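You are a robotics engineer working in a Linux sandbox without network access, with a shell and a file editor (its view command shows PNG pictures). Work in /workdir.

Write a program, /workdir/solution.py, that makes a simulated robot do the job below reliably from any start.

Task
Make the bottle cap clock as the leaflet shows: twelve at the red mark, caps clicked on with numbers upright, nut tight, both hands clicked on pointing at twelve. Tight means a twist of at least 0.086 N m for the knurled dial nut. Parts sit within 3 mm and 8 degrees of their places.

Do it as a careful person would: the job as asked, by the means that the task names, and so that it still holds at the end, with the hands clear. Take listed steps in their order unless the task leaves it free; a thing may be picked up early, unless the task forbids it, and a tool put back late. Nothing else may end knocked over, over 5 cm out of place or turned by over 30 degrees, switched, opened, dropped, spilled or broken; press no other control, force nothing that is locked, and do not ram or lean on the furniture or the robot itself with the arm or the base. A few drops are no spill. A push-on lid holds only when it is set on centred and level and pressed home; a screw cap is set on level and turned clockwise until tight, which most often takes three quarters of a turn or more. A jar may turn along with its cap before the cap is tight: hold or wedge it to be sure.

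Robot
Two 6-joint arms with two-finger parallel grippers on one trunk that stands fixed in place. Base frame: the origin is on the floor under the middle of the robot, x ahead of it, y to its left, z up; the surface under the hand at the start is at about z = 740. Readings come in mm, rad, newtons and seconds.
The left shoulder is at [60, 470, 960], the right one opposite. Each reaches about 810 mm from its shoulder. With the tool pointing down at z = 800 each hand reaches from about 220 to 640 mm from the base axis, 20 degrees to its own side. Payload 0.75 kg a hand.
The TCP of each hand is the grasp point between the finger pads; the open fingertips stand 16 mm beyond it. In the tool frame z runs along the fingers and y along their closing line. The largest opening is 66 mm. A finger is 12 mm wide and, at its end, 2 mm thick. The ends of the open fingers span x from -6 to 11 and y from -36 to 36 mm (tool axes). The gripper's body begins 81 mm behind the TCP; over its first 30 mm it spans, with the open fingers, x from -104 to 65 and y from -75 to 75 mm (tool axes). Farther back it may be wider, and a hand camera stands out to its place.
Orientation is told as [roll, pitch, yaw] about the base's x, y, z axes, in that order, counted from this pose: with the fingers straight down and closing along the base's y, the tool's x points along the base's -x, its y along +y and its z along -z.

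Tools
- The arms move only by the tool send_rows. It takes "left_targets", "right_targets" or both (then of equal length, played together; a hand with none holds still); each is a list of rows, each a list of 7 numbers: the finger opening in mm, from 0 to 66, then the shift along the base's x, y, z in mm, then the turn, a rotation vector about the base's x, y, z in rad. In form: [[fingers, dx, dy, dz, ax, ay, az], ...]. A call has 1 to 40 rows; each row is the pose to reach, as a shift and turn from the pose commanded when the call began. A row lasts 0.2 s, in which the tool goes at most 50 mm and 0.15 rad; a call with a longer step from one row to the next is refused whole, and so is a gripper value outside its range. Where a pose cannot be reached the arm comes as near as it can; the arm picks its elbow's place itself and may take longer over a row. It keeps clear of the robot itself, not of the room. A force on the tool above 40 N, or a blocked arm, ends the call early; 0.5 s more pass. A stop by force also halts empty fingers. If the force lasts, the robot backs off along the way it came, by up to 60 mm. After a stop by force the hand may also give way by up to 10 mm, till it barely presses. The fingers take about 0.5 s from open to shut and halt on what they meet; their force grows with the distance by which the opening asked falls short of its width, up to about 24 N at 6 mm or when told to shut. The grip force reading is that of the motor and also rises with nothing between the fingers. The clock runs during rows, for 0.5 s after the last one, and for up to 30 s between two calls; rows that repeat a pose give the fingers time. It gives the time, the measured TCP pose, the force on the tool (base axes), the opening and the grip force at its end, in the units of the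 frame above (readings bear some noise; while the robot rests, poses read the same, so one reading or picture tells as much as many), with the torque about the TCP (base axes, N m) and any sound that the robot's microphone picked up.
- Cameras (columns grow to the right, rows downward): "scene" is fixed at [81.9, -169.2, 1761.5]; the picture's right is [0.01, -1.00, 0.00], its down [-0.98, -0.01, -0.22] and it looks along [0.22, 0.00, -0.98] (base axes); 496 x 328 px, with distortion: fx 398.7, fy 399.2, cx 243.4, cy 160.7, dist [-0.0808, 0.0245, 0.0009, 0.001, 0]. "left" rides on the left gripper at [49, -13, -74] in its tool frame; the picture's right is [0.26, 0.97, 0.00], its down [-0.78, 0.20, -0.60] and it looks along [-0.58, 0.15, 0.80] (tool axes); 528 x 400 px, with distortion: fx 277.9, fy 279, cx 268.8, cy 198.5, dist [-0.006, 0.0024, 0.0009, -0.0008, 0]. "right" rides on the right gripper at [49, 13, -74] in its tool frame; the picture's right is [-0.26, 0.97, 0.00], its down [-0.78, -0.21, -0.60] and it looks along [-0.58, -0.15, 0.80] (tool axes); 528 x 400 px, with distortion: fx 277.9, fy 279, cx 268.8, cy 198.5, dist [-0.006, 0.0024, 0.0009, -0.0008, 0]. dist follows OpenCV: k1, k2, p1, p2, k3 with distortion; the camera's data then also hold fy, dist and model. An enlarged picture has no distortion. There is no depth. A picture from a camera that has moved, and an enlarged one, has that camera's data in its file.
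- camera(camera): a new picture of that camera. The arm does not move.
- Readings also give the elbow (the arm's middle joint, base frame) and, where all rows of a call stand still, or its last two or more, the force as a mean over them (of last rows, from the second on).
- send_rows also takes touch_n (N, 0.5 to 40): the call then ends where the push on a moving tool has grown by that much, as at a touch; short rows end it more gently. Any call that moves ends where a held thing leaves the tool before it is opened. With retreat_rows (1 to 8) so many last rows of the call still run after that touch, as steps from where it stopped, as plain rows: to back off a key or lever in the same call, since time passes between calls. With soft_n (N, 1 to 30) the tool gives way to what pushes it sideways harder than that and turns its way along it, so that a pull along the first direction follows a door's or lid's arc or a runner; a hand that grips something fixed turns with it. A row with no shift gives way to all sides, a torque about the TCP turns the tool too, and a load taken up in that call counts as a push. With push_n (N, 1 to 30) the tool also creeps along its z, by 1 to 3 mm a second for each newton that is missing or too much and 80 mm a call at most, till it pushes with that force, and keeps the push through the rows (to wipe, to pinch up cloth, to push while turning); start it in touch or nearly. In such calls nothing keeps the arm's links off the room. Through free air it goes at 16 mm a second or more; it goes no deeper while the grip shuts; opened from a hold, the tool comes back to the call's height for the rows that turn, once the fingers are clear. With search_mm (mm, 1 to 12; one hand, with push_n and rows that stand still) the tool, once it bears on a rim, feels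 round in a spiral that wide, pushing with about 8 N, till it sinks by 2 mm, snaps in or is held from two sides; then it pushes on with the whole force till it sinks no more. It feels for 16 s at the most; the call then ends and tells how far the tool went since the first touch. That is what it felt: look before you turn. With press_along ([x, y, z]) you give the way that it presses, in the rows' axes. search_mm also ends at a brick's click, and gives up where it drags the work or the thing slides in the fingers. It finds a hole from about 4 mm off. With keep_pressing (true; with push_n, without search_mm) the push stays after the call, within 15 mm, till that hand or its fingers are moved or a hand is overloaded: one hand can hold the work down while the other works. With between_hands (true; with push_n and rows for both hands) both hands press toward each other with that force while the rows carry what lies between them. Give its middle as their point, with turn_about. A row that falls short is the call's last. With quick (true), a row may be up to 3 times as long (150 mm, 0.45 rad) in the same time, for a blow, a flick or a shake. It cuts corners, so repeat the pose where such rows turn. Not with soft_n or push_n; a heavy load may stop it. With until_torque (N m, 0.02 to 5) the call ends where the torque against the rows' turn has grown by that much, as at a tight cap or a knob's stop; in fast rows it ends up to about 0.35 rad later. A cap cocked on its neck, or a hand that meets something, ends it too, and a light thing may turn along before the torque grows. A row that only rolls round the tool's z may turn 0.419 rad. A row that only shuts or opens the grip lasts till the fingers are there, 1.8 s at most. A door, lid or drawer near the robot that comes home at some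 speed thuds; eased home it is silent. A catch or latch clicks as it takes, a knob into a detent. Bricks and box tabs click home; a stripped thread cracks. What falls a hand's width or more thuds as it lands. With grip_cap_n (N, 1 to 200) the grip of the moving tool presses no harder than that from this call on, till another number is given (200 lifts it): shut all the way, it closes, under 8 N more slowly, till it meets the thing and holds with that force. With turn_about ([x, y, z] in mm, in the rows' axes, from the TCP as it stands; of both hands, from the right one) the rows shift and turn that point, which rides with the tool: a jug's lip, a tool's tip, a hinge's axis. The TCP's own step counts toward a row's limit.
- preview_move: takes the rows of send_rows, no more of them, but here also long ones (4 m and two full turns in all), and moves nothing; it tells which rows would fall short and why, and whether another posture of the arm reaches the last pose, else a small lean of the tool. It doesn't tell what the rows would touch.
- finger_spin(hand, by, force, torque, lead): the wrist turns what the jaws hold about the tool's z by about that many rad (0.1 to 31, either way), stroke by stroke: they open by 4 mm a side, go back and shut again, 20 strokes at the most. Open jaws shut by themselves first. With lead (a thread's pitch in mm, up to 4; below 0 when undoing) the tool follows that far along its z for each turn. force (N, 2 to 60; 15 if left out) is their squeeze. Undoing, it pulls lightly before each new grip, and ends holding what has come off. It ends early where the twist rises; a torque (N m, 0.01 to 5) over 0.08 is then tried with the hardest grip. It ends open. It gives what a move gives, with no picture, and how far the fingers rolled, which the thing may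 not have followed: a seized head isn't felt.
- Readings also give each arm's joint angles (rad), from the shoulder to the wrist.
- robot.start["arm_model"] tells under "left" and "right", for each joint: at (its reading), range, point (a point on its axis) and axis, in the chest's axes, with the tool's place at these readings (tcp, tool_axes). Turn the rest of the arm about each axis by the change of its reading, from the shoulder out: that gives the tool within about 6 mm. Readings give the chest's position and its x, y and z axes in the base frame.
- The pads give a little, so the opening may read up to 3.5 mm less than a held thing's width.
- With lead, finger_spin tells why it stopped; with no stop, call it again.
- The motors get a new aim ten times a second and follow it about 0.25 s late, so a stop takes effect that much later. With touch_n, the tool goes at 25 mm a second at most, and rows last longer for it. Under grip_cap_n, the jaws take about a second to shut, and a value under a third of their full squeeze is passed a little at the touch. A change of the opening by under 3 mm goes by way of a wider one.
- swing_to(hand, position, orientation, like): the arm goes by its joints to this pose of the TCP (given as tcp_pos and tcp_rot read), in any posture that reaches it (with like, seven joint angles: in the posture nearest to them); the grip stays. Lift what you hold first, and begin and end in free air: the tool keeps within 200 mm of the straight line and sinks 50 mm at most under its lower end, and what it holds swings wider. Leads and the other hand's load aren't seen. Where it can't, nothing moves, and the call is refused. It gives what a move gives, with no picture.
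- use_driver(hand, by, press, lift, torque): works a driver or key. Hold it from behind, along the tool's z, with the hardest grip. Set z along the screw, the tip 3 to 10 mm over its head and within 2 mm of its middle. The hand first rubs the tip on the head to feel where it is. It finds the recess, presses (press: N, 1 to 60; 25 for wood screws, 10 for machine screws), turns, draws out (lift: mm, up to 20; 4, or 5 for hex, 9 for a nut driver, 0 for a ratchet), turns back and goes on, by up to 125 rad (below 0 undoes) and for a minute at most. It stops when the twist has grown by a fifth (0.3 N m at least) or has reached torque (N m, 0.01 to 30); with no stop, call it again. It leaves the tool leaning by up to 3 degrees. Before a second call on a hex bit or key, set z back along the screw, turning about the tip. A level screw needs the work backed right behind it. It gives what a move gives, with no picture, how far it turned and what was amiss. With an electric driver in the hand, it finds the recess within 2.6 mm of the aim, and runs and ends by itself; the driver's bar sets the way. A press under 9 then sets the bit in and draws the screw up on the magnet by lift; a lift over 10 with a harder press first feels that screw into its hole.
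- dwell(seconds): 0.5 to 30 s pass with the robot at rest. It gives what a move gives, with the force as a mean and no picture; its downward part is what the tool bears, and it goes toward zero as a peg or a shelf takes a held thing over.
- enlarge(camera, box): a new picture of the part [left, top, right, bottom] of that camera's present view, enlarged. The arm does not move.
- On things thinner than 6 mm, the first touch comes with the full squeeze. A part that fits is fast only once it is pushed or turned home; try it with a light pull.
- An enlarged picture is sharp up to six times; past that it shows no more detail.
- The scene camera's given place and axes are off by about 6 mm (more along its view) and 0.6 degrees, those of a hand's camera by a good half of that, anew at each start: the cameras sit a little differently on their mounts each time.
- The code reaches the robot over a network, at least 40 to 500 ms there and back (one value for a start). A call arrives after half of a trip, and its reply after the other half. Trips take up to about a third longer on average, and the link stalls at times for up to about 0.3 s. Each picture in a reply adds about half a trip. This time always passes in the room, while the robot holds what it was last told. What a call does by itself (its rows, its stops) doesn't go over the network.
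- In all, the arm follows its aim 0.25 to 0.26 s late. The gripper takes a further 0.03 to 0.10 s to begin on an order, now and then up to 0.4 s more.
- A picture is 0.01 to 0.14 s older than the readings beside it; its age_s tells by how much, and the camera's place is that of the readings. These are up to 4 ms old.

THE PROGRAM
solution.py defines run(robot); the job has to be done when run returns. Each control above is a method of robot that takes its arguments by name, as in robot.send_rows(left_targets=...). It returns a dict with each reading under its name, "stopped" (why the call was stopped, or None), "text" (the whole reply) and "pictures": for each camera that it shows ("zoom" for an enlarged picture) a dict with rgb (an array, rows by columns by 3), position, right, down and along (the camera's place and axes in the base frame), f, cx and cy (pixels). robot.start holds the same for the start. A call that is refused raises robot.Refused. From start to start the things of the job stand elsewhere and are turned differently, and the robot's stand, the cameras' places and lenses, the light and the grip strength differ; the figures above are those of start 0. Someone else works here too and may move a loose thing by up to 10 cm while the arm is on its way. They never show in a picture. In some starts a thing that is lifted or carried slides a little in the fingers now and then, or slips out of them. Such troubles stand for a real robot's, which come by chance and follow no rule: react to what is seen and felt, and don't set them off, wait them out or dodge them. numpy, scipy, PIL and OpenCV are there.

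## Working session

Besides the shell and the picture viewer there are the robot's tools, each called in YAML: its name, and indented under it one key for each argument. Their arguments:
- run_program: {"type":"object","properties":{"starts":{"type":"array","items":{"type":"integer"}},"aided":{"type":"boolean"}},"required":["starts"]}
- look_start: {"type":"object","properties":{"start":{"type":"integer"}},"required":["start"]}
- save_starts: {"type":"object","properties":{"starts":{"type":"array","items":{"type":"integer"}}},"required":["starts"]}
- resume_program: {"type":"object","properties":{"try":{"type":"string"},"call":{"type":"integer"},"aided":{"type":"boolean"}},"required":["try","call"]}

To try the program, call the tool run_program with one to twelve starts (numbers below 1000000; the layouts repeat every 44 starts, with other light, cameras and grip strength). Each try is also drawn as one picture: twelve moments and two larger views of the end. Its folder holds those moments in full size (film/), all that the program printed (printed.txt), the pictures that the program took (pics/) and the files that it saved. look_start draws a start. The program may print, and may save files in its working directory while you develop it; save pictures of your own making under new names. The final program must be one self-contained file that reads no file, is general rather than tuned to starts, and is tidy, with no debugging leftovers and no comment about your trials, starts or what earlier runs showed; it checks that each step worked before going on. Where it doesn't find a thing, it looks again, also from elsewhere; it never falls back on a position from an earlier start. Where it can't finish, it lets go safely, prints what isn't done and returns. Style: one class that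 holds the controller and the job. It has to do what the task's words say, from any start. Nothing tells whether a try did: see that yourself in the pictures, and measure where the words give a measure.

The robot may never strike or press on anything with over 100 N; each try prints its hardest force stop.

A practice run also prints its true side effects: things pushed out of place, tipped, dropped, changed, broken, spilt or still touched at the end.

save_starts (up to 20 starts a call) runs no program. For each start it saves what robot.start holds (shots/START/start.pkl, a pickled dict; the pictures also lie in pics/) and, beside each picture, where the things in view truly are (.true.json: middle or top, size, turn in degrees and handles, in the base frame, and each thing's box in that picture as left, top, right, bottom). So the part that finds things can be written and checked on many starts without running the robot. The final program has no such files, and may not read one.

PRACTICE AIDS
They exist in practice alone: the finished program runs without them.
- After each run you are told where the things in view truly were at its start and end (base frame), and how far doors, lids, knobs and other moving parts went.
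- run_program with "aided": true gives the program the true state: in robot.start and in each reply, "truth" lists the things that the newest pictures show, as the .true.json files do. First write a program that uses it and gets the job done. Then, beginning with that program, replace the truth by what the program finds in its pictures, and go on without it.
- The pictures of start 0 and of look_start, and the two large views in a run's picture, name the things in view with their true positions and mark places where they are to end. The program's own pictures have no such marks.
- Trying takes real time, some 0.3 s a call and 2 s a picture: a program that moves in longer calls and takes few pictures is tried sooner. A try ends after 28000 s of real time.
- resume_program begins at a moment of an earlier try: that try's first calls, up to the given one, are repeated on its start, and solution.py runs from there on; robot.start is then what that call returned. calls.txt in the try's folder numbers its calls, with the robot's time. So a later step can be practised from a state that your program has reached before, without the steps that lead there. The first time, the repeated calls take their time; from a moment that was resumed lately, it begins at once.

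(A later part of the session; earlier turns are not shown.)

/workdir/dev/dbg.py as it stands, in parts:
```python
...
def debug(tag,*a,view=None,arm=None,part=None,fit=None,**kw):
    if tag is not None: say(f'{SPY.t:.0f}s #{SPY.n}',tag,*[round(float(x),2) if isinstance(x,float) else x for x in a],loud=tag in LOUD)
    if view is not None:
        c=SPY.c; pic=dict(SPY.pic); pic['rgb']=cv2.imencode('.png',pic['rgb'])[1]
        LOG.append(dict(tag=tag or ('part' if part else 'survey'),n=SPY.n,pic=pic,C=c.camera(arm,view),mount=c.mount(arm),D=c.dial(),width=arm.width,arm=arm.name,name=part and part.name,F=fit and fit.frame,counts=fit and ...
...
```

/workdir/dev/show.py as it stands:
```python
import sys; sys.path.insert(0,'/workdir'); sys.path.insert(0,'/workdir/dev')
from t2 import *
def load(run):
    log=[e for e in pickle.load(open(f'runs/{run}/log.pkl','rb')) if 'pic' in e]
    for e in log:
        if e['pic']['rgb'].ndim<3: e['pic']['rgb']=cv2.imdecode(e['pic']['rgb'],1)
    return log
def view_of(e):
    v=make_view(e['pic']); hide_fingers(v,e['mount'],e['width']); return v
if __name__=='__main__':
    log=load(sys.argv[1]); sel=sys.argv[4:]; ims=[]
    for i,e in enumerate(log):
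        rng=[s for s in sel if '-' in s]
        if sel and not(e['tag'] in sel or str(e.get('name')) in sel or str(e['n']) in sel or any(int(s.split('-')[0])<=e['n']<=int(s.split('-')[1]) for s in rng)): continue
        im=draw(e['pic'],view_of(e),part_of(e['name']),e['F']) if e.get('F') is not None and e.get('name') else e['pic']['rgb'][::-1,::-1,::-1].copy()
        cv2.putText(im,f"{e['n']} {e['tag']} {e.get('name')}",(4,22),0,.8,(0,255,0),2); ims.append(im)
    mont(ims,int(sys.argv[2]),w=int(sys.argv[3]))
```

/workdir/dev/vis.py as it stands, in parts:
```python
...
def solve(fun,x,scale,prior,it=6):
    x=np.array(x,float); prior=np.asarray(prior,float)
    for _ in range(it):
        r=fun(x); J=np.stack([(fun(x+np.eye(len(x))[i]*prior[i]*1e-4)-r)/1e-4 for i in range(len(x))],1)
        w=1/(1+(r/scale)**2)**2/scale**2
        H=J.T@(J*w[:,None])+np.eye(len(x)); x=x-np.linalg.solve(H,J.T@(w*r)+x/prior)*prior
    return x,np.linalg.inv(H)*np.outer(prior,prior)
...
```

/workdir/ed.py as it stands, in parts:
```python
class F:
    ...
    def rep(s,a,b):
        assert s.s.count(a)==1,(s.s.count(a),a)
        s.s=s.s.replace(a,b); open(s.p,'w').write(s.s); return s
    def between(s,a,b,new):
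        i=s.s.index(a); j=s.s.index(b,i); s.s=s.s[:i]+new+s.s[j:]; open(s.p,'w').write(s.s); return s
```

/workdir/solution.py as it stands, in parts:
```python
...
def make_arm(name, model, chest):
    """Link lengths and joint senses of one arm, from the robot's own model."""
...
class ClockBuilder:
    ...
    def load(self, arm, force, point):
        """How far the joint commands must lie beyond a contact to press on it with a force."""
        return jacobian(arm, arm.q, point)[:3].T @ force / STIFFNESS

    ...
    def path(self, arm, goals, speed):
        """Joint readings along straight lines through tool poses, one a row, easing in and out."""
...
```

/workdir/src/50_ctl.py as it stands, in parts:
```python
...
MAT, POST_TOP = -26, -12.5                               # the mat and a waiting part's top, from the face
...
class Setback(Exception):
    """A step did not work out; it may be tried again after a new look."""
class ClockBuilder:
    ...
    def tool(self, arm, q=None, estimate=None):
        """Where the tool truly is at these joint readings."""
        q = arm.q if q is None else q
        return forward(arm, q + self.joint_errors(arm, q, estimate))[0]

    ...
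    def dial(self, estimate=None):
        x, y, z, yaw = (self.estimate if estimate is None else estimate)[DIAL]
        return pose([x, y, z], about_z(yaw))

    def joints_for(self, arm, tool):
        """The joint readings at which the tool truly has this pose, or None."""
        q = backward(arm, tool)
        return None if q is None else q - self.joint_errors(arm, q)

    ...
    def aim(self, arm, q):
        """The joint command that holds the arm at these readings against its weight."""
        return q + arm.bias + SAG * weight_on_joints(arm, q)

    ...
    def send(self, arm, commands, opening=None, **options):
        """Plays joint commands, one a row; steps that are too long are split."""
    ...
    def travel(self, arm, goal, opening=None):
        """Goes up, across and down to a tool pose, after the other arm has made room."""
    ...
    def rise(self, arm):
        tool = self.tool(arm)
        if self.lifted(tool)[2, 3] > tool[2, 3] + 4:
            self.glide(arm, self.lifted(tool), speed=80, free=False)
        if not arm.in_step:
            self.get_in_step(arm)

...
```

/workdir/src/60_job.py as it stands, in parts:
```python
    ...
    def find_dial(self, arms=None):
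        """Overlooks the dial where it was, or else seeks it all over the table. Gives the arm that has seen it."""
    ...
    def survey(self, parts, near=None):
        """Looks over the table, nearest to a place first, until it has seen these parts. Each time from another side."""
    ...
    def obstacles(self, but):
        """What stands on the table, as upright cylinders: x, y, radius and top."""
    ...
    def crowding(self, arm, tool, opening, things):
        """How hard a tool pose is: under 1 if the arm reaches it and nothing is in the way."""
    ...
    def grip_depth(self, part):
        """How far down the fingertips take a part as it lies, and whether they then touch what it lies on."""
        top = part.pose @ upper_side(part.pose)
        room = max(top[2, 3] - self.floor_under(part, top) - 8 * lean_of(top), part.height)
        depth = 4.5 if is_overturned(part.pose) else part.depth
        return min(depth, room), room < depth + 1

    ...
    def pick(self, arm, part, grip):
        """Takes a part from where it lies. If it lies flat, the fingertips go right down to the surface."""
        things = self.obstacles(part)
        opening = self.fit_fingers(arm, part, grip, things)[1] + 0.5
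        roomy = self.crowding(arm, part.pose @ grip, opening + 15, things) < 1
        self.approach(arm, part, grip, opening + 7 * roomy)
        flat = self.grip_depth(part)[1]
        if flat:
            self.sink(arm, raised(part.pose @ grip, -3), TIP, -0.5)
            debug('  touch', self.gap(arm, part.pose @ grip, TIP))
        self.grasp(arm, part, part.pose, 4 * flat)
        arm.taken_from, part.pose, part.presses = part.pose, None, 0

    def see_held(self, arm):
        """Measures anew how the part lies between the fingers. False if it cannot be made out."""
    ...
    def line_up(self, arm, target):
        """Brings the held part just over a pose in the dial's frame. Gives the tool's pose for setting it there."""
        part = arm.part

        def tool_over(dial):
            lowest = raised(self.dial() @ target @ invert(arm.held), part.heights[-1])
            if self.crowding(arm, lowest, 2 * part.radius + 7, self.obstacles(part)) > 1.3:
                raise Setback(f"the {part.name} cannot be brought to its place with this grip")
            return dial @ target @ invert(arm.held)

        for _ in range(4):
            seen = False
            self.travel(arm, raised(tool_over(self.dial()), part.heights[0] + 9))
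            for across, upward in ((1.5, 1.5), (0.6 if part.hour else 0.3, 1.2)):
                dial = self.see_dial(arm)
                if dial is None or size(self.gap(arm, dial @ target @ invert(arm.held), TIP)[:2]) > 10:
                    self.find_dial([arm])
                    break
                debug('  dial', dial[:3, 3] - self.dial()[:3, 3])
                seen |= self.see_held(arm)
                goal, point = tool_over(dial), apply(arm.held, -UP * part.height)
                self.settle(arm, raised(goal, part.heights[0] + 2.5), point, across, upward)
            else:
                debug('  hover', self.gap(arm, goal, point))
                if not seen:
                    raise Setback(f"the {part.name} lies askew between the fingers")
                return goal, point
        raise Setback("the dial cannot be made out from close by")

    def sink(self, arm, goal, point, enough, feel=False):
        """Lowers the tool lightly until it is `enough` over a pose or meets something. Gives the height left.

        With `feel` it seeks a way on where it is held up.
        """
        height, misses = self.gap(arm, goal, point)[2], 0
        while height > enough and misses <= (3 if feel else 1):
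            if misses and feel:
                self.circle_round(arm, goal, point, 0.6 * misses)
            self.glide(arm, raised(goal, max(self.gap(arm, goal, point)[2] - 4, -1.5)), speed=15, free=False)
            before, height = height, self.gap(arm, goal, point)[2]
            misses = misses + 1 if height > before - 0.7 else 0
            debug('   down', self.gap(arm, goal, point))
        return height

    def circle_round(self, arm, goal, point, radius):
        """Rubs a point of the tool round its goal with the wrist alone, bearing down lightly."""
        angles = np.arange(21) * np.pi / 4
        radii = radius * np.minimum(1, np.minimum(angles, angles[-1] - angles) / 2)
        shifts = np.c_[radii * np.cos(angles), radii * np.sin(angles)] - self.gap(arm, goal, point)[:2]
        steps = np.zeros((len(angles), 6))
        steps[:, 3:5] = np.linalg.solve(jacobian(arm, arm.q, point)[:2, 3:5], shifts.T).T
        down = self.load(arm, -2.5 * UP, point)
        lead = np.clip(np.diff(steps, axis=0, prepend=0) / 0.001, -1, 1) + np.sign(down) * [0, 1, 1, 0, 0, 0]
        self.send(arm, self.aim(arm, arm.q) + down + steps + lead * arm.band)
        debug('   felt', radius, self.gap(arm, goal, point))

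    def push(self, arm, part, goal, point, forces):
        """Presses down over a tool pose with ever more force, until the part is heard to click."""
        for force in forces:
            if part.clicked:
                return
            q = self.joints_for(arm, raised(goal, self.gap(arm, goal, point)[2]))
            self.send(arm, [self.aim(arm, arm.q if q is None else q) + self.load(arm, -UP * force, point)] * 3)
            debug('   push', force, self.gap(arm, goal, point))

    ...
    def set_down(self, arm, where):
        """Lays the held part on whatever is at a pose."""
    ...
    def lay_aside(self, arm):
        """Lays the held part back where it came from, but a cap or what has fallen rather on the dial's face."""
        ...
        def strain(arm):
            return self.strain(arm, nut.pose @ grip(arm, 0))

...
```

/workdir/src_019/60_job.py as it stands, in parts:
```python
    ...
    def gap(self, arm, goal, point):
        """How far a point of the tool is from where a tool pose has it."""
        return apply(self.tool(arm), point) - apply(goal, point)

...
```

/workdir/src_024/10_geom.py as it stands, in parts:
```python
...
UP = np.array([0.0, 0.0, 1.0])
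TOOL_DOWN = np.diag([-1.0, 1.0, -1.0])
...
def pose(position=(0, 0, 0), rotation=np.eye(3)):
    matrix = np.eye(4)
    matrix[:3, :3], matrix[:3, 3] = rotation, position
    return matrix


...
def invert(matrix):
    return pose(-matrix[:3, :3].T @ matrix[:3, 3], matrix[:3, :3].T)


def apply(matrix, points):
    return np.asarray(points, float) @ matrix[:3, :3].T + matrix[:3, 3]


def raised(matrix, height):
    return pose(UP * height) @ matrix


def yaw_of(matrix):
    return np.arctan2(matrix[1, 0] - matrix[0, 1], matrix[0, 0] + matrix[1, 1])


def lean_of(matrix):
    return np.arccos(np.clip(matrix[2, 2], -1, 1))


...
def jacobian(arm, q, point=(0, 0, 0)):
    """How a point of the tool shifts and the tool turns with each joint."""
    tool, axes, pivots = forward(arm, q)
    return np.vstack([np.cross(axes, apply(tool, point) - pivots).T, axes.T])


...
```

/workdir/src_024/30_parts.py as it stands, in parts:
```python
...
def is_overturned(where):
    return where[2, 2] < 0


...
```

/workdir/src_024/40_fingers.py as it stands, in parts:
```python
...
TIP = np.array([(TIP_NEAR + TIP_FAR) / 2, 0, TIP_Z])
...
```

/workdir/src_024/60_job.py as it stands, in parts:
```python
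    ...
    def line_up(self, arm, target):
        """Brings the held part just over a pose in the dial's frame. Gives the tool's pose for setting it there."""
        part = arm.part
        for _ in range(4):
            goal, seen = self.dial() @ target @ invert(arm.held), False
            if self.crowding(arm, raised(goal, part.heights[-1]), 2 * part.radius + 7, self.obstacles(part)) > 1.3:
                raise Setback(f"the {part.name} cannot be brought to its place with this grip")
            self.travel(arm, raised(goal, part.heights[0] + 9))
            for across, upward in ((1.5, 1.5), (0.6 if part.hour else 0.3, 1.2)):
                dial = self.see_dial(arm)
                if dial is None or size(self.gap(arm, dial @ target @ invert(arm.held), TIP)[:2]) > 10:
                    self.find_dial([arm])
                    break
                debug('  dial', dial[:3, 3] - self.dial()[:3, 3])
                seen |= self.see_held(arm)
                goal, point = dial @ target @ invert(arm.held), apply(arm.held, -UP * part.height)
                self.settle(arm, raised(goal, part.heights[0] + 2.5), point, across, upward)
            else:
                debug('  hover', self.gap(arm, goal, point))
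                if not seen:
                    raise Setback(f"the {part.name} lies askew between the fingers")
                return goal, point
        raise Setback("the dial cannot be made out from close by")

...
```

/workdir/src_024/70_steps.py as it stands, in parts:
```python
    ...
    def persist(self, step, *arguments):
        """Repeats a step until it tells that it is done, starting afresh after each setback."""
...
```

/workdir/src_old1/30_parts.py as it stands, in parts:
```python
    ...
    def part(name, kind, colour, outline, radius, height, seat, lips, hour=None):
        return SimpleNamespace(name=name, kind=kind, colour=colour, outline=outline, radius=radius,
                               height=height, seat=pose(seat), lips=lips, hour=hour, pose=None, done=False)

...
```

```bash
cd /workdir && cat > dev/t26.py <<'EOF'
import sys,glob,re
for run in sys.argv[1:]:
  for f in sorted(glob.glob(f'runs/{run}*/trace.txt')):
    L=open(f).read().split('\n'); plan=''
    for i,l in enumerate(L):
        if ' plan ' in l or 'hand over' in l or 'turn over' in l: plan=' '.join(l.split()[2:])[:34]
        if ' touch ' in l:
            out=''
            for m in L[i+1:i+9]:
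                if 'width' in m: out+=' w'+m.split()[-1]
                if ' held ' in m or 'SETBACK' in m: out+=' '+' '.join(m.split()[2:])[:70]; break
            print(f[5:8],f[14:17],plan,'|',' '.join(l.split()[3:]),out)
EOF
python dev/t26.py 024 025 | cut -c1-170
```

```text
024 220 plan cap 4 right 0.0 26.51 | [0.81 1.11 0.88]  w30.4 held 30.4 True [-0.03 0.53 1.22] [-1.34 0.08 -0.11]
024 220 plan cap 11 right 0.0 -18.63 | [0.62 1.06 0.49]  w31.4 held 31.4 True [0.38 0.73 1.13] [ 1.09 -0.56 0.05]
024 221 plan cap 12 right 0.4 31.44 | [0.38 1.94 0.66]  w31.5 held 31.5 True [-0.81 1.03 1.66] [-0.37 -0.31 -0.08]
024 221 plan cap 2 right 0.0 -73.6 | [0.76 0.81 0.37]  w30.8 held 30.8 True [ 0.68 -0.08 0.78] [ 1.55 -0.54 -0.2 ]
024 221 plan cap 4 right 0.15 32.9 | [0.6 0.54 0.75]  w31.2 held 31.2 True [0.47 0.46 0.88] [-1.69 -0.27 -0.06]
024 221 plan cap 5 right 0.0 -72.4 | [1.01 0.39 0.49]  w30.8 held 30.8 True [ 0.94 -0.81 0.75] [-0.11 -0.32 -0.27]
024 221 plan cap 7 right 0.0 16.39 | [0.87 0.18 2.43]  w30.4 held 30.4 True [-0.01 -0.12 0.84] [ 1.58 -0.08 -0.61]
024 221 plan cap 8 right 0.15 21.86 | [1.06 1.64 1.91]  w30.4 held 30.4 True [-0.4 0.83 1.47] [-0.1 -0.05 -0.03]
024 221 plan cap 11 right 0.6 47.16 | [0.81 1.07 0.81]  w30.0 held 30.0 True [-0.18 -0.16 0.75] [ 3.06 -3.44 0. ]
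024 223 plan cap 12 right 0.5 30.1 | [0.44 0.81 0.02]  w31.3 held 31.3 True [-1.01 0.23 0.5 ] [-0.35 -0.39 0.03]
024 223 plan cap 1 right 0.6 58.87 | [ 0.84 0.57 -0.89]  w31.3 held 31.3 True [-1. -1.76 0.57] [ 5.75 -5.16 -0.08]
024 223 plan cap 1 right 0.6 31.05 | [ 2.41 -0.22 0.3 ]  w31.3 held 31.3 True [ 0.06 -1.1 1.05] [-0.84 -0.96 -0.08]
024 223 plan cap 2 right 0.3 30.82 | [0.54 0.61 0.07]  w31.3 held 31.3 True [-0.8 -0.19 0.57] [ 0.04 0.31 -0.07]
024 223 plan cap 5 right 0.0 20.64 | [1.2 1.59 0.74]  w30.2 held 30.2 True [-0.83 0.86 0.6 ] [ 0.42 -0.25 -0.32]
024 223 plan cap 5 right 0.0 -23.98 | [1.15 0.6 0.43]  w30.4 held 30.4 True [0.54 0.65 0.66] [-0.72 -2.51 0.08]
024 223 plan cap 10 left 0.15 -29.84 | [ 0.43 -0.22 0.29]  w31.3 held 31.3 True [0.16 0.25 0.61] [-0.88 0.87 0.18]
024 223 plan cap 11 left 0.4 -44.61 | [ 0.67 -1.22 0.58]  w30.2 held 30.2 True [ 0.26 -0.84 0.67] [ 0.87 -0.5 -0.06]
024 226 plan cap 12 right 0.4 28.64 | [0.01 1. 0.23]  w31.4 held 31.4 True [-1.48 0.3 1.58] [-0.68 -0.29 0.02]
024 226 plan cap 1 right 0.15 37.23 | [0.79 0.28 1.78]  w30.3 held 30.3 True [ 0.22 -0.22 2.2 ] [ 0.4 1.82 -1.18]
024 226 plan cap 2 right 0.15 29.26 | [0.82 0.91 0.34]  w31.4 held 31.4 True [-0.45 0.13 1.14] [-0.5 -0.18 -0.09]
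024 226 plan cap 7 right 0.0 22.76 | [1.81 0.79 0.08]  w30.3 held 30.3 True [-0.06 -0.12 0.34] [ 0.83 0.06 -0.13]
024 226 plan cap 9 left 0.3 -24.84 | [ 1.07 -0.11 1.46]  w30.3 held 30.3 True [0.41 0.58 1.72] [0.81 0.22 0.01]
024 229 plan cap 2 right 0.15 28.91 | [0.15 0.07 0.95]  w31.3 held 31.3 True [-0.84 -0.4 0.59] [-0.48 0.02 -0.17]
024 233 plan cap 12 right 0.4 42.57 | [0.53 1.34 0.94]  w30.4 held 30.4 True [-1.44 -0.28 1.71] [-0.44 -0.65 0.4 ]
024 233 plan cap 2 right 0.15 28.46 | [0.28 0.69 0.99]  w31.2 held 31.2 True [-0.5 0.28 1.11] [-0.18 0.04 -0.35]
024 233 plan cap 10 left 0.15 -31.6 | [ 1.15 -0.7 1.3 ]  w31.2 held 31.2 True [0.19 0.2 1.51] [-0.59 0.49 0.13]
024 233 plan cap 11 left 0.5 -31.06 | [ 0.56 -1.74 0.88]  w31.2 held 31.2 True [-0.46 -0.97 0.65] [-0.06 0.2 -0.16]
024 238 plan cap 12 right 0.3 58.71 | [ 2.3 -1.11 -3.93]  w43.5 SETBACK the fingers did not close well on the cap 12
024 238 plan cap 12 right 0.3 74.66 | [ 0.26 -1.45 -1.66]  w30.1 held 30.1 True [ 1.99 0.1 -0.56] [-1.5 7.37 -2.03]
024 238 plan cap 12 right 0.3 45.19 | [0.77 1.16 0.48]  w30.4 held 30.4 True [ 0.11 -0.22 1.15] [ 0.68 -0.51 -0.16]
024 238 plan cap 11 left 0.15 -31.92 | [ 0.3 -0.55 0.29]  w31.4 held 31.4 True [-0.49 0.26 0.52] [ 0.79 -0.22 -0.11]
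024 247 plan cap 12 right 0.15 32.26 | [0.31 1.05 0.59]  w31.3 held 31.3 True [-1.68 0.6 1.57] [-0.22 -0.03 -0.02]
024 247 plan cap 2 right 0.0 32.89 | [1.04 0.24 0.57]  w31.3 held 31.3 True [-0.61 -0.25 1.11] [ 0.68 0.42 -0.03]
024 247 plan cap 5 right 0.0 47.58 | [ 0.83 -0.32 0.57]  w30.2 held 30.2 True [-0.61 -0.82 1.04] [-0.6 -0.56 -0.21]
024 247 plan cap 5 right 0.0 17.62 | [1.16 1.15 1.25]  w30.2 held 30.2 True [-0.75 1.07 0.31] [-0.36 -0.2 0.69]
024 252 plan cap 12 right 0.5 30.55 | [-0.33 0.48 0.11]  w31.3 held 31.3 True [-0.2 0.11 1.87] [1.5 0.64 0.05]
024 252 plan cap 2 right 0.3 30.93 | [ 0.36 -0.45 0.54]  w31.3 held 31.3 True [-0.51 -1.46 0.6 ] [0.21 0.23 0.08]
024 252 plan cap 5 right 0.0 4.68 | [0.45 0.44 0.73]  w30.6 held 30.6 True [0. 0.03 0.59] [ 0.07 -0.58 -0.26]
024 252 plan cap 10 left 0.15 -30.36 | [ 0.1 -1.02 0.96]  w31.3 held 31.3 True [-0.38 -0.5 0.87] [ 0.46 -0.09 -0.02]
024 252 plan cap 11 left 0.5 -30.85 | [ 0.27 -1.17 0.35]  w31.3 held 31.3 True [ 0.16 -0.86 0.79] [ 0.17 -0.28 -0.2 ]
024 257 plan cap 12 right 0.6 20.9 | [ 0.39 1.1 -0.95]  w30.2 held 30.2 True [-1.48 0.84 0.23] [-0.55 -0.33 -0.05]
024 257 plan cap 2 right 0.3 21.96 | [ 1.19 1.98 -0.94]  w30.2 held 30.2 True [-0.14 1.51 -0.44] [ 0.19 0.24 -0.17]
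024 257 plan cap 4 right 0.6 69.36 | [0.14 0.54 2.97]  w0.0 SETBACK the fingers did not close well on the cap 4
024 257 plan cap 4 right 0.6 69.88 | [-1.22 -0.7 -2.35]  w0.0 SETBACK the fingers did not close well on the cap 4
024 257 plan cap 4 right 0.6 69.03 | [-0.63 -0.96 -1.2 ]  w0.0 SETBACK the fingers did not close well on the cap 4
024 257 plan cap 4 right 0.6 66.06 | [-1.12 1.07 0.93]  w0.0 SETBACK the fingers did not close well on the cap 4
024 257 plan cap 4 right 0.6 65.2 | [1.27 0.05 0.97]  w0.0 SETBACK the fingers did not close well on the cap 4
024 257 plan cap 4 right 0.6 63.58 | [-1.46 1.46 -1.89]  w31.2 held 31.2 True [-2.31 1.28 -0.01] [-0.71 -0.23 0.28]
024 257 plan cap 4 right 0.0 30.43 | [ 0.5 1.1 -0.52]  w31.2 held 31.2 True [-0.53 1.07 1.28] [-2.44 -0.32 -1.06]
024 257 plan cap 10 left 0.3 -21.53 | [ 0.82 -1.35 0.47]  w31.2 held 31.2 True [-0.86 -0.68 1.05] [ 0.18 0. -0.13]
024 257 plan cap 11 left 0.5 -36.63 | [ 0.63 -0.06 0.09]  w30.2 held 30.2 True [-0.53 1.06 0.31] [ 0.27 0.28 -0.12]
024 263 plan cap 12 right 0.5 30.79 | [0.59 1.27 0.13]  w31.0 held 31.0 True [-1.92 0.53 1.35] [-0.96 -0.81 0.01]
024 263 plan cap 2 right 0.3 28.51 | [1.14 1. 0.18]  w30.6 ['stopped in row 5 (right hand): the held thing left the tool; the com
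024 263 plan cap 2 right 0.15 66.53 | [1.23 1.61 0.42]  w30.2 held 30.2 True [ 0.41 -1.07 0.44] [ 0.09 2.41 -0.29]
024 263 plan cap 2 right 0.3 0.4 | [1.98 0.86 1.48]  w29.9 held 29.9 True [0.89 1.59 1.85] [-5.48 0.47 -1.14]
024 263 plan cap 2 right 0.15 34.28 | [0.54 0.07 1.85]  w31.3 held 31.3 True [-0.15 0.16 1.28] [ 0.23 0.09 -0.16]
024 263 plan cap 10 left 0.3 -30.44 | [-0.23 0.94 0.49]  w31.3 held 31.3 True [-0.28 0.41 1.27] [ 0.84 -0.24 0.05]
024 263 plan cap 11 left 0.5 -30.68 | [ 0.25 -1.42 0.12]  w31.3 held 31.3 True [-1.24 -1.04 0.6 ] [ 0.12 -0.09 -0.17]
024 263 plan minute hand left 0.6 -3.63 | [ 1.02 -0.34 -0.13]  w14.8 held 14.8 True [ 2.34 -0.3 -0.76] [ 2.49 -1.32 0.13]
025 266 plan cap 12 right 0.5 18.11 | [ 2.28 1.56 -0.44]  w30.3 held 30.3 True [-1.03 0.72 -0.29] [-0.16 -0. 0.14]
025 266 plan cap 2 right 0.0 -70.97 | [ 0.63 2.39 -0.1 ]  w30.3 held 30.3 True [1.43 0.31 0.81] [ 1.09 -0.93 0.94]
025 266 plan cap 9 left 0.0 -33.06 | [ 0.52 -0.66 1.67]  w31.4 held 31.4 True [ 0.37 -0.27 1.7 ] [ 0.21 -0.1 0.48]
025 266 plan cap 11 left 0.4 -40.95 | [ 0.84 -1. 0.18]  w30.3 held 30.3 True [0.03 0.07 1.02] [-0.78 0.98 0.51]
025 266 plan washer left 0.3 60.0 | [ 1.6 -1.28 -0.17]  w13.7 held 13.7 True [2.35 0.49 0.03] [ 0.33 -0.93 0. ]
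025 269 plan cap 1 right 0.4 43.93 | [ 1.64 1.35 -0.95]  w30.3 held 30.3 True [-1.38 -0.18 1.77] [-1.44 -1.36 -0.41]
025 269 plan cap 1 right 0.3 28.67 | [ 1.5 0.88 -0.22]  w28.7 SETBACK the fingers did not close well on the cap 1
025 269 plan cap 1 right 0.3 28.61 | [ 0.75 2.09 -0.34]  w30.8 held 30.8 True [-2.12 0.69 1.06] [ 1.75 2.07 -1.93]
025 269 plan cap 1 right 0.4 27.66 | [ 1.31 1.2 -0.83]  w30.8 held 30.8 True [-2.24 -0.23 1.83] [3.33 1.58 5.56]
025 269 plan cap 1 right 0.3 28.77 | [ 1.01 2.24 -0.1 ]  w30.9 held 30.8 True [-2.38 1.11 1.38] [-0.95 -0.65 -1.32]
025 269 plan cap 2 right 0.15 43.55 | [ 1.23 0.79 -0.05]  w30.3 held 30.3 True [-0.53 -0.13 0.02] [ 0.13 0.35 -0. ]
025 269 plan cap 11 left 0.6 -73.54 | [ 0.16 -0.63 -3.04]  w30.8 SETBACK the cap 11 cannot be brought to its place with this grip
025 269 plan cap 11 left 0.5 -48.26 | [ 0.31 -2.07 0.47]  w30.1 held 30.1 True [-0.8 -0.7 0.74] [-1.13 1.2 -0.26]
025 271 plan cap 2 right 0.0 -13.84 | [1.76 1.31 0.86]  w30.4 held 30.4 True [0.39 2.01 2.07] [0.73 0.08 1.08]
025 272 plan cap 11 left 0.3 -46.25 | [ 1.19 -0.96 -0.08]  w30.4 held 30.4 True [1.09 0.17 0.7 ] [-1.02 1.29 0.09]
025 274 plan cap 12 right 0.3 30.44 | [0.65 1.28 0.4 ]  w31.3 held 31.3 True [-0.11 0.43 1.3 ] [-0.38 -0.22 0.01]
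025 274 plan cap 2 right 0.0 -74.69 | [0.61 1.6 0.2 ]  w30.2 held 30.2 True [0.31 0.83 1.14] [ 1.35 0.31 -0.38]
025 274 plan cap 4 right 0.0 22.9 | [0.77 0.62 1.26]  w30.2 held 30.2 True [0.44 0.17 1.56] [-2.96 -0.5 -0.19]
025 274 plan cap 8 right 0.15 30.88 | [0.92 1.68 0.71]  w31.3 held 31.3 True [-0.15 0.44 0.77] [ 0.08 0.19 -0.37]
025 278 plan cap 12 right 0.5 29.87 | [ 1.77 1.72 -0.09]  w28.8 SETBACK the fingers did not close well on the cap 12
025 278 plan cap 12 right 0.5 30.19 | [0.7 1.87 0.04]  w30.5 held 30.5 True [-1.73 0.21 0.64] [ 1.29 0.76 -1.42]
025 278 plan cap 1 right 0.3 30.28 | [1.47 1.89 0.1 ]  w30.2 held 30.2 True [-1.21 0.53 1.02] [-0.44 0.65 0.41]
025 278 plan cap 2 right 0.15 30.11 | [1.08 2.06 0.44]  w31.2 held 31.2 True [-1.01 0.88 0.8 ] [-0.15 0.25 -0.04]
025 279 plan cap 12 right 0.3 43.15 | [1.46 2.41 0.85]  w30.3 held 30.3 True [-1.63 -0.15 0.97] [ 0.06 -0.3 -0.27]
025 279 plan cap 4 right 0.0 23.63 | [0.34 1.47 2.01]  w30.6 held 30.6 True [-1.5 1.21 1.62] [-1.11 -0.11 -0.35]
025 279 plan cap 6 left 0.0 -30.07 | [ 0.32 -0.57 0.48]  w31.5 held 31.5 True [-0.68 0.27 0.78] [-0.28 0.43 -0.07]
025 279 plan cap 8 left 0.0 -73.73 | [ 1.3 -1.04 0.63]  w30.6 held 30.6 True [0.76 0.98 0.71] [ 0.52 0.28 -0.32]
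025 279 plan cap 10 left 0.0 30.3 | [ 1.76 -0.93 1.14]  w31.5 held 31.5 True [ 0.74 -1.2 0.24] [-2.01 -2.21 -1.41]
025 279 plan cap 11 left 0.15 -36.34 | [ 1.16 -1.35 1.61]  w31.5 held 31.5 True [-0.07 -0.32 1.04] [ 0.92 -0.24 -1. ]
025 285 plan cap 2 right 0.15 28.67 | [1.66 1.78 0.7 ]  w31.2 held 31.2 True [-0.66 0.5 1.17] [ 0.03 0.11 -0.14]
025 285 plan cap 7 left 0.0 60.76 | [ 0.94 -0.77 -0.01]  w31.2 held 31.2 True [-0.92 0.21 1.61] [ 1.5 -0.8 0.06]
025 285 plan cap 10 left 0.15 -46.63 | [ 1.44 -1.52 0.4 ]  w30.4 held 30.4 True [0.43 0.14 0.65] [-0.17 0.47 0.08]
025 285 hand over cap 11 right 0.15 -1.28 | [0.02 0.56 0.11]  w31.2 held 31.2 True [ 0.47 -0.55 0.77] [-0.02 -1.16 -0.21]
025 285 plan cap 11 left 0.5 -31.37 | [ 1.63 -1.11 0.27]  w31.2 held 31.2 True [0.4 0.13 1.2 ] [-0.11 0.32 0.1 ]
025 286 plan cap 2 right 0.15 25.3 | [1.52 2.04 0.73]  w31.2 held 31.2 True [-0.55 0.73 0.86] [-0.33 0.01 -0.09]
025 287 plan cap 12 right 0.5 29.73 | [ 1.27 1.18 -0.29]  w31.1 ['stopped in row 4 (right hand): the held thing left the tool; the com
025 287 plan cap 12 right 0.5 19.56 | [ 1.57 1.95 -0.34]  w30.2 held 30.2 True [-1.53 0.21 0.54] [1.22 1.16 0.55]
025 287 plan cap 2 right 0.15 30.34 | [1.22 1.35 0.01]  w31.4 held 31.4 True [-0.54 0.28 0.78] [-0.57 0.05 -0.04]
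025 287 plan cap 4 right 0.0 30.25 | [ 0.33 0.88 -0.34]  w31.4 held 31.4 True [-0.1 0.88 0.68] [-2.45 -0.18 -0.24]
025 287 plan cap 5 right 0.15 30.38 | [1.03 1.56 0.01]  w31.4 held 31.4 True [-0.17 0.85 0.19] [-0.64 -0.46 -0.19]
025 287 plan cap 7 left 0.0 -129.95 | [ 0.95 -1.32 -2.38]  w30.7 held 30.6 True [1.2 2.76 1.7 ] [ -3.19 -12.36 -23.45]
025 287 plan cap 7 left 0.0 -100.04 | [ 0.38 -1.32 0.12]  w4.8 SETBACK the fingers did not close well on the cap 7
025 287 plan cap 7 left 0.0 -34.86 | [ 2.18 -2.24 0.46]  w30.4 held 30.4 True [-0.11 0.33 0.94] [-1. -0.47 0.07]
025 287 plan cap 10 left 0.15 -31.87 | [ 1.29 -1.47 0.99]  w31.4 held 31.4 True [ 0.88 -0.07 1.71] [-0.96 0.61 0.1 ]
025 287 plan cap 11 left 0.5 -31.52 | [ 1.5 -1.8 0.66]  w31.4 held 31.4 True [ 0.76 -0.42 1.3 ] [ 0.62 -0.06 -0.2 ]
025 288 plan cap 4 right 0.0 24.98 | [0.8 0.69 0.66]  w30.3 held 30.3 True [-0.19 -0.27 1.16] [-2.33 0.48 -0.22]
025 288 plan cap 10 left 0.0 -31.18 | [ 0.76 -1.13 -0.4 ]  w31.2 held 31.2 True [-0.22 0.26 0.22] [ 1.17 -0.42 0.05]
025 289 plan cap 2 right 0.0 30.29 | [ 1.37 1.97 -0.05]  w31.2 held 31.2 True [-1.37 0.9 0.45] [1.34 0.83 0.01]
025 289 plan cap 4 right 0.0 22.01 | [0.49 0.72 1.13]  w30.2 held 30.2 True [-0.86 1. 1.46] [-0.87 0.27 0.22]
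025 289 plan cap 7 right 0.0 29.24 | [0.12 0.74 0.66]  w30.5 held 30.5 True [-0.66 0.86 1.66] [1.53 0.17 0.11]
025 289 plan cap 11 right 0.4 48.12 | [1.5 1.33 1.17]  w28.1 SETBACK the fingers did not close well on the cap 11
025 289 plan cap 11 right 0.4 18.38 | [1.51 1.32 0.54]  w29.5 ['stopped in row 4 (right hand): the held thing left the tool; the com
025 289 hand over cap 11 right 0.3 2.09 | [ 1.2 1.41 -0.26]  w30.2 held 30.2 True [ 0.85 -1.2 1.24] [-0.87 -0.81 0.2 ]
025 289 plan cap 11 right 0.4 32.33 | [ 1.59 2. -0.09]  ['stopped in row 4 (right hand): the held thing left the tool; the com
025 289 plan cap 11 right 0.4 155.0 | [ 0.69 0.31 -0.12]  w31.2 held 31.2 True [-0.31 -0.54 1.51] [0.36 0.73 0.34]
```

```bash
cd /workdir && grep -n -B16 -A4 "#919 " runs/025_start269/trace.txt | cut -c1-130; echo; grep -n -B14 -A14 "#642 " runs/025_start287/trace.txt | cut -c1-130; python - <<'EOF'
import pickle,sys
sys.path.insert(0,'/workdir')
from solution import *
st=pickle.load(open('shots/0/start.pkl','rb'))
print(make_arm('left',st['arm_model']['left'],np.array(st['chest position'])).limits)
EOF
rm -f trace.txt; grep -h -B1 -A1 felt runs/025*/trace.txt | cut -c1-60 | head -60
```

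```text
378-1418s #881   width 30.3
379-1426s #884   dial [0.07 0.11 0.17]
380-1426s #885   held 30.3 True [-0.71 -0.58  0.25] [0.36 1.8  0.03]
381-1428s #887   dial [-0.15  0.33  0.26]
382-1428s #888   held 30.3 True [-0.05 -0.09  0.08] [-0.1   0.11  0.06]
383-1446s #900   unsettled [ 1.5   0.37 -1.53]
384-1446s #900   hover [1.5  0.37 3.97]
385-1448s #901    down [2.69 2.05 3.98]
386-1450s #902    down [1.46 1.1  3.84]
387-1454s #906   result [2.23 3.11 3.  ] [-7.32  4.85 -0.34] False
388-1454s #906 plan cap 11 left 0.6 -73.54
389-1466s #910   seen 22 [-0.11  1.43 -0.18] 0.14
390-1472s #914   seen 0 [ 0.03 -0.14  0.29] 0.15
391-1475s #916   at grip [0.68 0.14 1.31]
392-1477s #917    down [-0.66  0.5   0.06]
393-1478s #918    down [ 0.07 -0.42  0.19]
394:1480s #919    down [ 0.16 -0.63 -0.04]
395:1480s #919   touch [ 0.16 -0.63 -3.04]
396-1482s #920   width 30.8
397-1482s #920 SETBACK the cap 11 cannot be brought to its place with this grip
398-1487s #923 dial moved [-0.61 -3.37  0.09] -3.41 [(61, 61), (0, 0), (54, 54), (31, 31), (15, 15), (12, 12)]
399-1492s #925   held 30.4 True [-0.74  2.52 -1.16] [-1.08  0.14  4.38]

266-838s #593   dial [-0.03 -0.01  0.45]
267-838s #594   held 31.4 True [-0.01 -0.01  0.04] [0.19 0.06 0.13]
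268-848s #602   hover [-0.04 -0.11  5.52]
269-850s #603    down [ 0.91 -0.74  3.93]
270-852s #604    down [ 0.55 -0.44  3.83]
271-853s #605    down [ 0.75 -0.77  3.75]
272-884s #623 found cap 7 [349.99   9.74 785.24] 0.21
273-884s #623 survey left [359.83  13.37 776.09] []
274-884s #623 plan cap 7 left 0.0 -129.95
275-888s #625   seen 22 [-1.26 -0.36  0.3 ] 0.21
276-896s #632   seen 0 [-0.26 -0.05  0.82] 0.2
277-904s #639   at grip [-0.86 -0.38  1.62]
278-906s #640    down [ 0.43 -0.78  0.86]
279-907s #641    down [ 0.89 -0.77  0.87]
280:909s #642    down [ 0.95 -1.32  0.62]
281:909s #642   touch [ 0.95 -1.32 -2.38]
282-910s #643   width 30.7
283-915s #646 dial? [(16, 34), (0, 0), (19, 39), (3, 16), (1, 10), (0, 27)]
284-915s #646 no dial
285-925s #649 dial? [(34, 62), (0, 0), (29, 47), (10, 32), (2, 14), (4, 55)]
286-925s #649 dial moved [ 6.1  -1.12  0.17] -2.89 [(64, 64), (0, 0), (55, 55), (31, 32), (15, 15), (53, 54)]
287-929s #651   dial [ 0.14 -0.3   0.13]
288-929s #652   held 30.6 True [1.2  2.76 1.7 ] [ -3.19 -12.36 -23.45]
289-929s #652 SETBACK the cap 7 cannot be brought to its place with this grip
290-938s #657   held 30.6 True [-0.04  0.03  0.06] [-0.08  0.02  0.03]
291-953s #669   unsettled [-0.86 -0.51  2.19]
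292-954s #670    down [-0.9  -0.46  8.17]
293-956s #671    down [-0.77 -0.72  8.18]
294-962s #675 plan cap 7 left 0.0 -100.04
295-966s #678   seen 22 [-0.2   2.04  0.02] 0.18
[[-3.05  3.05]
 [-1.82  1.22]
 [ 0.03  3.11]
 [-3.05  3.05]
 [-1.83  2.2 ]
 [-3.05  3.05]]
1400s #928    down [ 0.35 -1.18 21.81]
1405s #929    felt 0.6 [-2.4   3.37 13.96]
1406s #930    down [ 0.35 -1.33 14.22]
--
1411s #933    down [ 0.37 -0.06  7.78]
1416s #934    felt 0.6 [-0.88  1.31  5.68]
1418s #935    down [ 1.42 -1.69  5.37]
--
1675s #1047    down [ 0.18  0.11 10.05]
1680s #1048    felt 0.6 [-1.27  0.51  6.34]
1682s #1049    down [-0.5  -0.07  6.26]
--
1232s #653    down [ 1.06 -1.35 16.26]
1238s #654    felt 0.6 [-2.23  2.43  8.39]
1240s #655    down [0.13 0.03 4.74]
--
1195s #717    down [-0.24  0.52 12.87]
1200s #718    felt 0.6 [-1.56  2.84  7.9 ]
1201s #719    down [-0.63  1.35  5.  ]
--
1194s #829    down [ 0.28  0.59 10.16]
1199s #830    felt 0.6 [ 0.32  0.64 10.04]
1201s #831    down [-0.11  0.63 10.14]
1206s #832    felt 1.2 [-3.06  4.26  3.43]
1208s #833    down [-0.87  1.24  3.08]
--
  [1127] send_rows ['heard: snap']
1676s #1127    felt 0.6 [-1.08 -0.18  1.36]
1678s #1128    down [0.36 1.12 1.35]
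--
  [1162] send_rows ['heard: snap']
1723s #1162    felt 0.6 [-2.98 -2.61  1.76]
1725s #1163    down [-1.87 -1.43  1.71]
--
1662s #880    down [ 0.26 -1.03  9.82]
1667s #881    felt 0.6 [-1.61  1.52  4.54]
1669s #882    down [-0.25  0.91  2.73]
--
1273s #855    down [ 1.39 -2.13 10.39]
1278s #856    felt 0.6 [-1.81  1.91  2.93]
1279s #857    down [-0.29 -0.6   2.95]
--
1300s #728    down [ 1.19 -0.08  7.86]
1305s #729    felt 0.6 [-0.33  1.51  2.66]
1307s #730    down [0.52 1.15 2.88]
--
  [1344] send_rows ['heard: snap']
1959s #1344    felt 0.6 [-2.2  -1.65  1.22]
1961s #1345    down [0.01 0.71 1.33]
--
1630s #1008    down [0.88 1.01 4.24]
1634s #1009    felt 0.6 [-0.42 -0.88  0.95]
1636s #1010    down [-0.3  -0.36 -0.1 ]
--
1238s #855    down [ 0.52 -0.55 12.88]
1243s #856    felt 0.6 [-1.02  1.34  9.48]
1245s #857    down [-0.42  0.8   6.74]
```

```bash
cd /workdir && sed -n 255,273p runs/025_start287/trace.txt | cut -c1-130; python dev/show.py 025_start287 4 400 585-632
```

```text
814s #575    push 14 [ 0.53  0.33 -1.48]
817s #579   result [0.27 0.31 0.18] [-0.22 -0.67 -0.78] True
817s #579 ===== cap 7
817s #579 bring [441.81 -34.58] [436.81 -29.58] 16.96 0.71 False
817s #579 plan cap 7 left 0.0 -30.22
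826s #583   seen 22 [-1.48 -0.11  0.37] 0.0
829s #586   seen 0 [-0.52 -0.22  0.26] 0.0
829s #586   at grip [ 0.28 -0.3  -0.76]
830s #587   width 31.4
837s #590   dial [-0.07 -0.24  0.4 ]
837s #591   held 31.4 True [-0.21  0.46  0.51] [ 1.47  1.27 -0.03]
838s #593   dial [-0.03 -0.01  0.45]
838s #594   held 31.4 True [-0.01 -0.01  0.04] [0.19 0.06 0.13]
848s #602   hover [-0.04 -0.11  5.52]
850s #603    down [ 0.91 -0.74  3.93]
852s #604    down [ 0.55 -0.44  3.83]
853s #605    down [ 0.75 -0.77  3.75]
884s #623 found cap 7 [349.99   9.74 785.24] 0.21
884s #623 survey left [359.83  13.37 776.09] []
```

View /workdir/v/a.png

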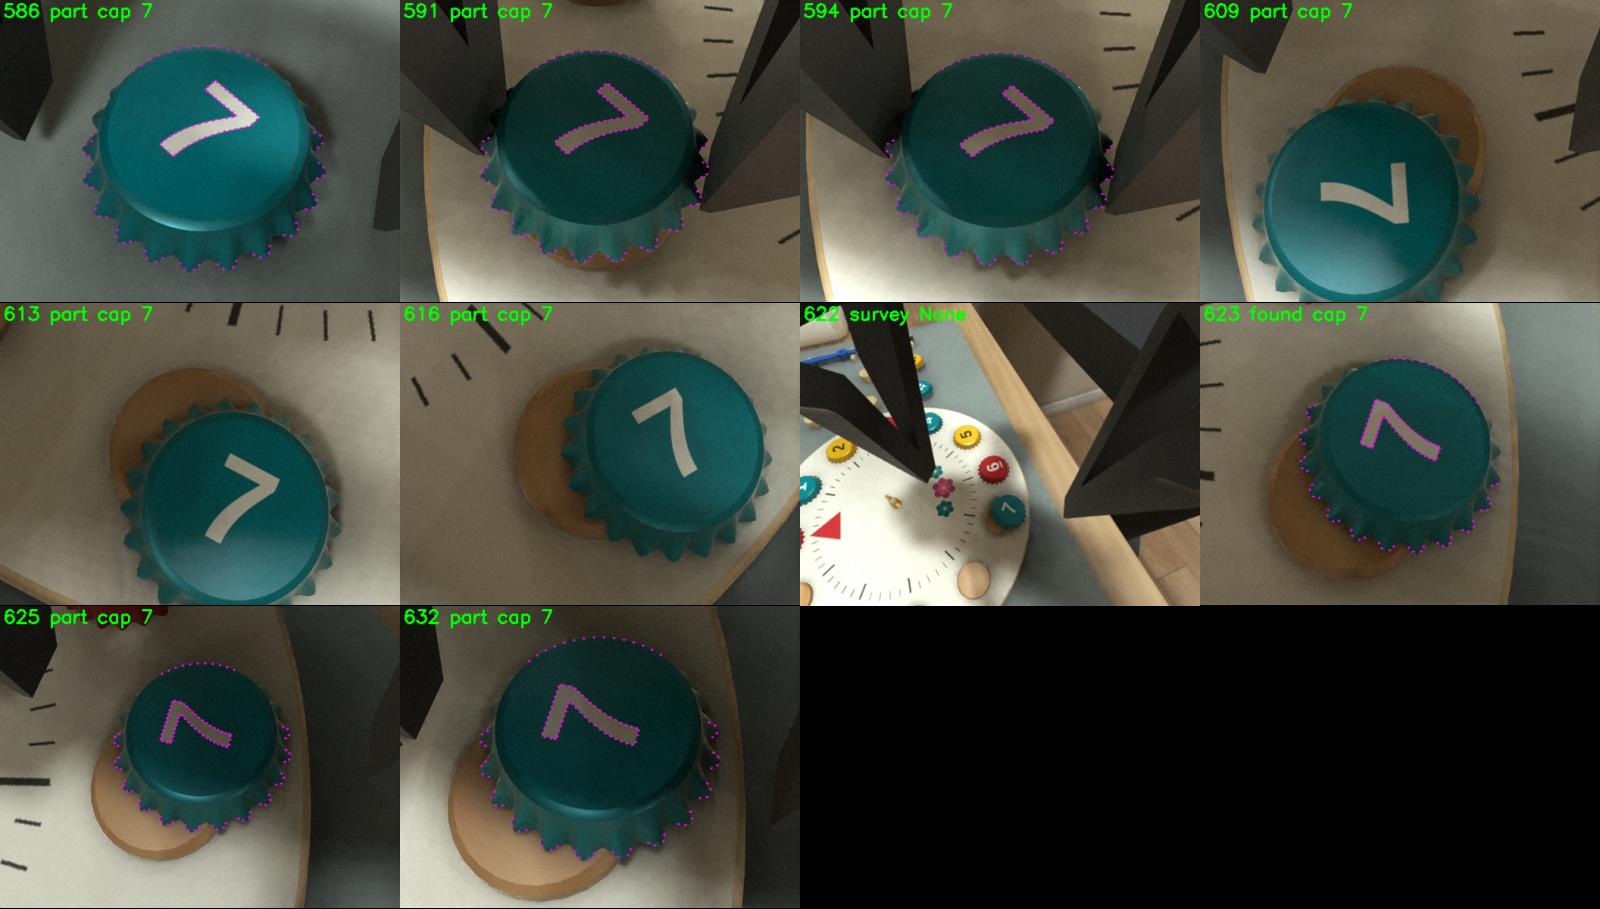

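```bash
cd /workdir && cp -r src src_025 && cat > /tmp/e2.py <<'EOF'
import sys; sys.path.insert(0,'/workdir')
from ed import F
f=F('60_job.py')
f.rep('''        if flat:
            self.sink(arm, raised(part.pose @ grip, -3), TIP, -0.5)
            debug('  touch', self.gap(arm, part.pose @ grip, TIP))
''','''        for _ in range(4 * flat):
            before = self.tool(arm)
            self.bear_down(arm, part.pose @ grip, TIP, 4)
            if self.gap(arm, before, TIP)[2] > -0.5:
                break
        if flat: debug('  touch', self.gap(arm, part.pose @ grip, TIP))
''')
f.between('''        part = arm.part

        def tool_over(dial):''','''            for across, upward in ((1.5''','''        part = arm.part
        for _ in range(4):
            goal, seen = self.dial() @ target @ invert(arm.held), False
            if self.crowding(arm, raised(goal, part.heights[-1]), 2 * part.radius + 7, self.obstacles(part)) > 1.3:
                raise Setback(f"the {part.name} cannot be brought to its place with this grip")
            self.travel(arm, raised(goal, part.heights[0] + 9))
''')
f.rep('''                goal, point = tool_over(dial), apply(arm.held, -UP * part.height)
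''','''                goal, point = dial @ target @ invert(arm.held), apply(arm.held, -UP * part.height)
                debug('  strain', self.strain(arm, goal), self.joints_for(arm, goal))
                if self.strain(arm, goal) > 1.45:
                    raise Setback(f"the {part.name} has shifted in the fingers")
''')
f.between('''    def circle_round(''','''    def push(''','''    def bear_down(self, arm, goal, point, force, radius=0):
        """Bears down lightly while the wrist alone brings a point of the tool over its goal, or rubs it round there."""
        angles = np.arange(21 if radius else 4) * np.pi / 4
        radii = radius * np.minimum(1, np.minimum(angles, angles[-1] - angles) / 2)
        shifts = np.c_[radii * np.cos(angles), radii * np.sin(angles)] - self.gap(arm, goal, point)[:2]
        steps = np.zeros((len(angles), 6))
        steps[:, 3:5] = np.linalg.solve(jacobian(arm, arm.q, point)[:2, 3:5], shifts.T).T
        lead = np.clip(np.diff(steps, axis=0, prepend=0) / 0.001, -1, 1) + [0, 1, 0, 0, 0, 0]
        self.send(arm, self.aim(arm, arm.q) + self.load(arm, -force * UP, point) + steps + lead * arm.band)
        debug('   felt', radius, self.gap(arm, goal, point))

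''')
f.rep('self.circle_round(arm, goal, point, 0.6 * misses)','self.bear_down(arm, goal, point, 2, 0.6 * misses)')
f.rep('return min(depth, room), room < depth + 1','return min(depth, room), room < min(depth, part.height) + 1')
EOF
python /tmp/e2.py
cat > dev/flat.py <<'EOF'
def body(c,rb):
    c.persist(c.prepare)
    P={p.name:p for p in c.parts}
    def step(part,mat):
        if not c.dial_known: c.find_dial()
        if part.pose is None: c.survey([part],part.lost_at)
        if part.pose is None or is_overturned(part.pose): return True
        plan=c.plan(part,[(0,c.dial()@part.seat)]) or c.plan(part,[(0,raised(part.pose,30))],anywhere=True)
        if not plan: return True
        arm,grip,target=plan
        debug('plan',part.name,arm.name,lean_of(grip@pose(rotation=TOOL_DOWN)),np.degrees(yaw_of(part.pose@grip@pose(rotation=TOOL_DOWN))))
        c.pick(arm,part,grip); c.rise(arm); c.see_held(arm); part.fell=True
        if mat:
            s=part.stand[:3,3]; w=pose([s[0]+(34 if part.hour else -45),s[1]+np.sign(s[1])*(32 if part.hour else 0),c.dial()[2,3]+MAT+part.height],part.stand[:3,:3])
            c.set_down(arm,w)
        else: c.lay_aside(arm)
        return True
    for name,mats in (('cap 12',(0,0,0)),('cap 1',(1,1,0,0)),('cap 9',(1,1,0)),('washer',(1,1,0,0,0))):
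        c.in_work=P[name]
        for m in mats:
            try: c.persist(step,P[name],m)
            except Setback as e: debug('END',name,e)
EOF
./mk.sh dev/dbg.py dev/flat.py; rm -f trace.txt
```

```text
(no output)
```

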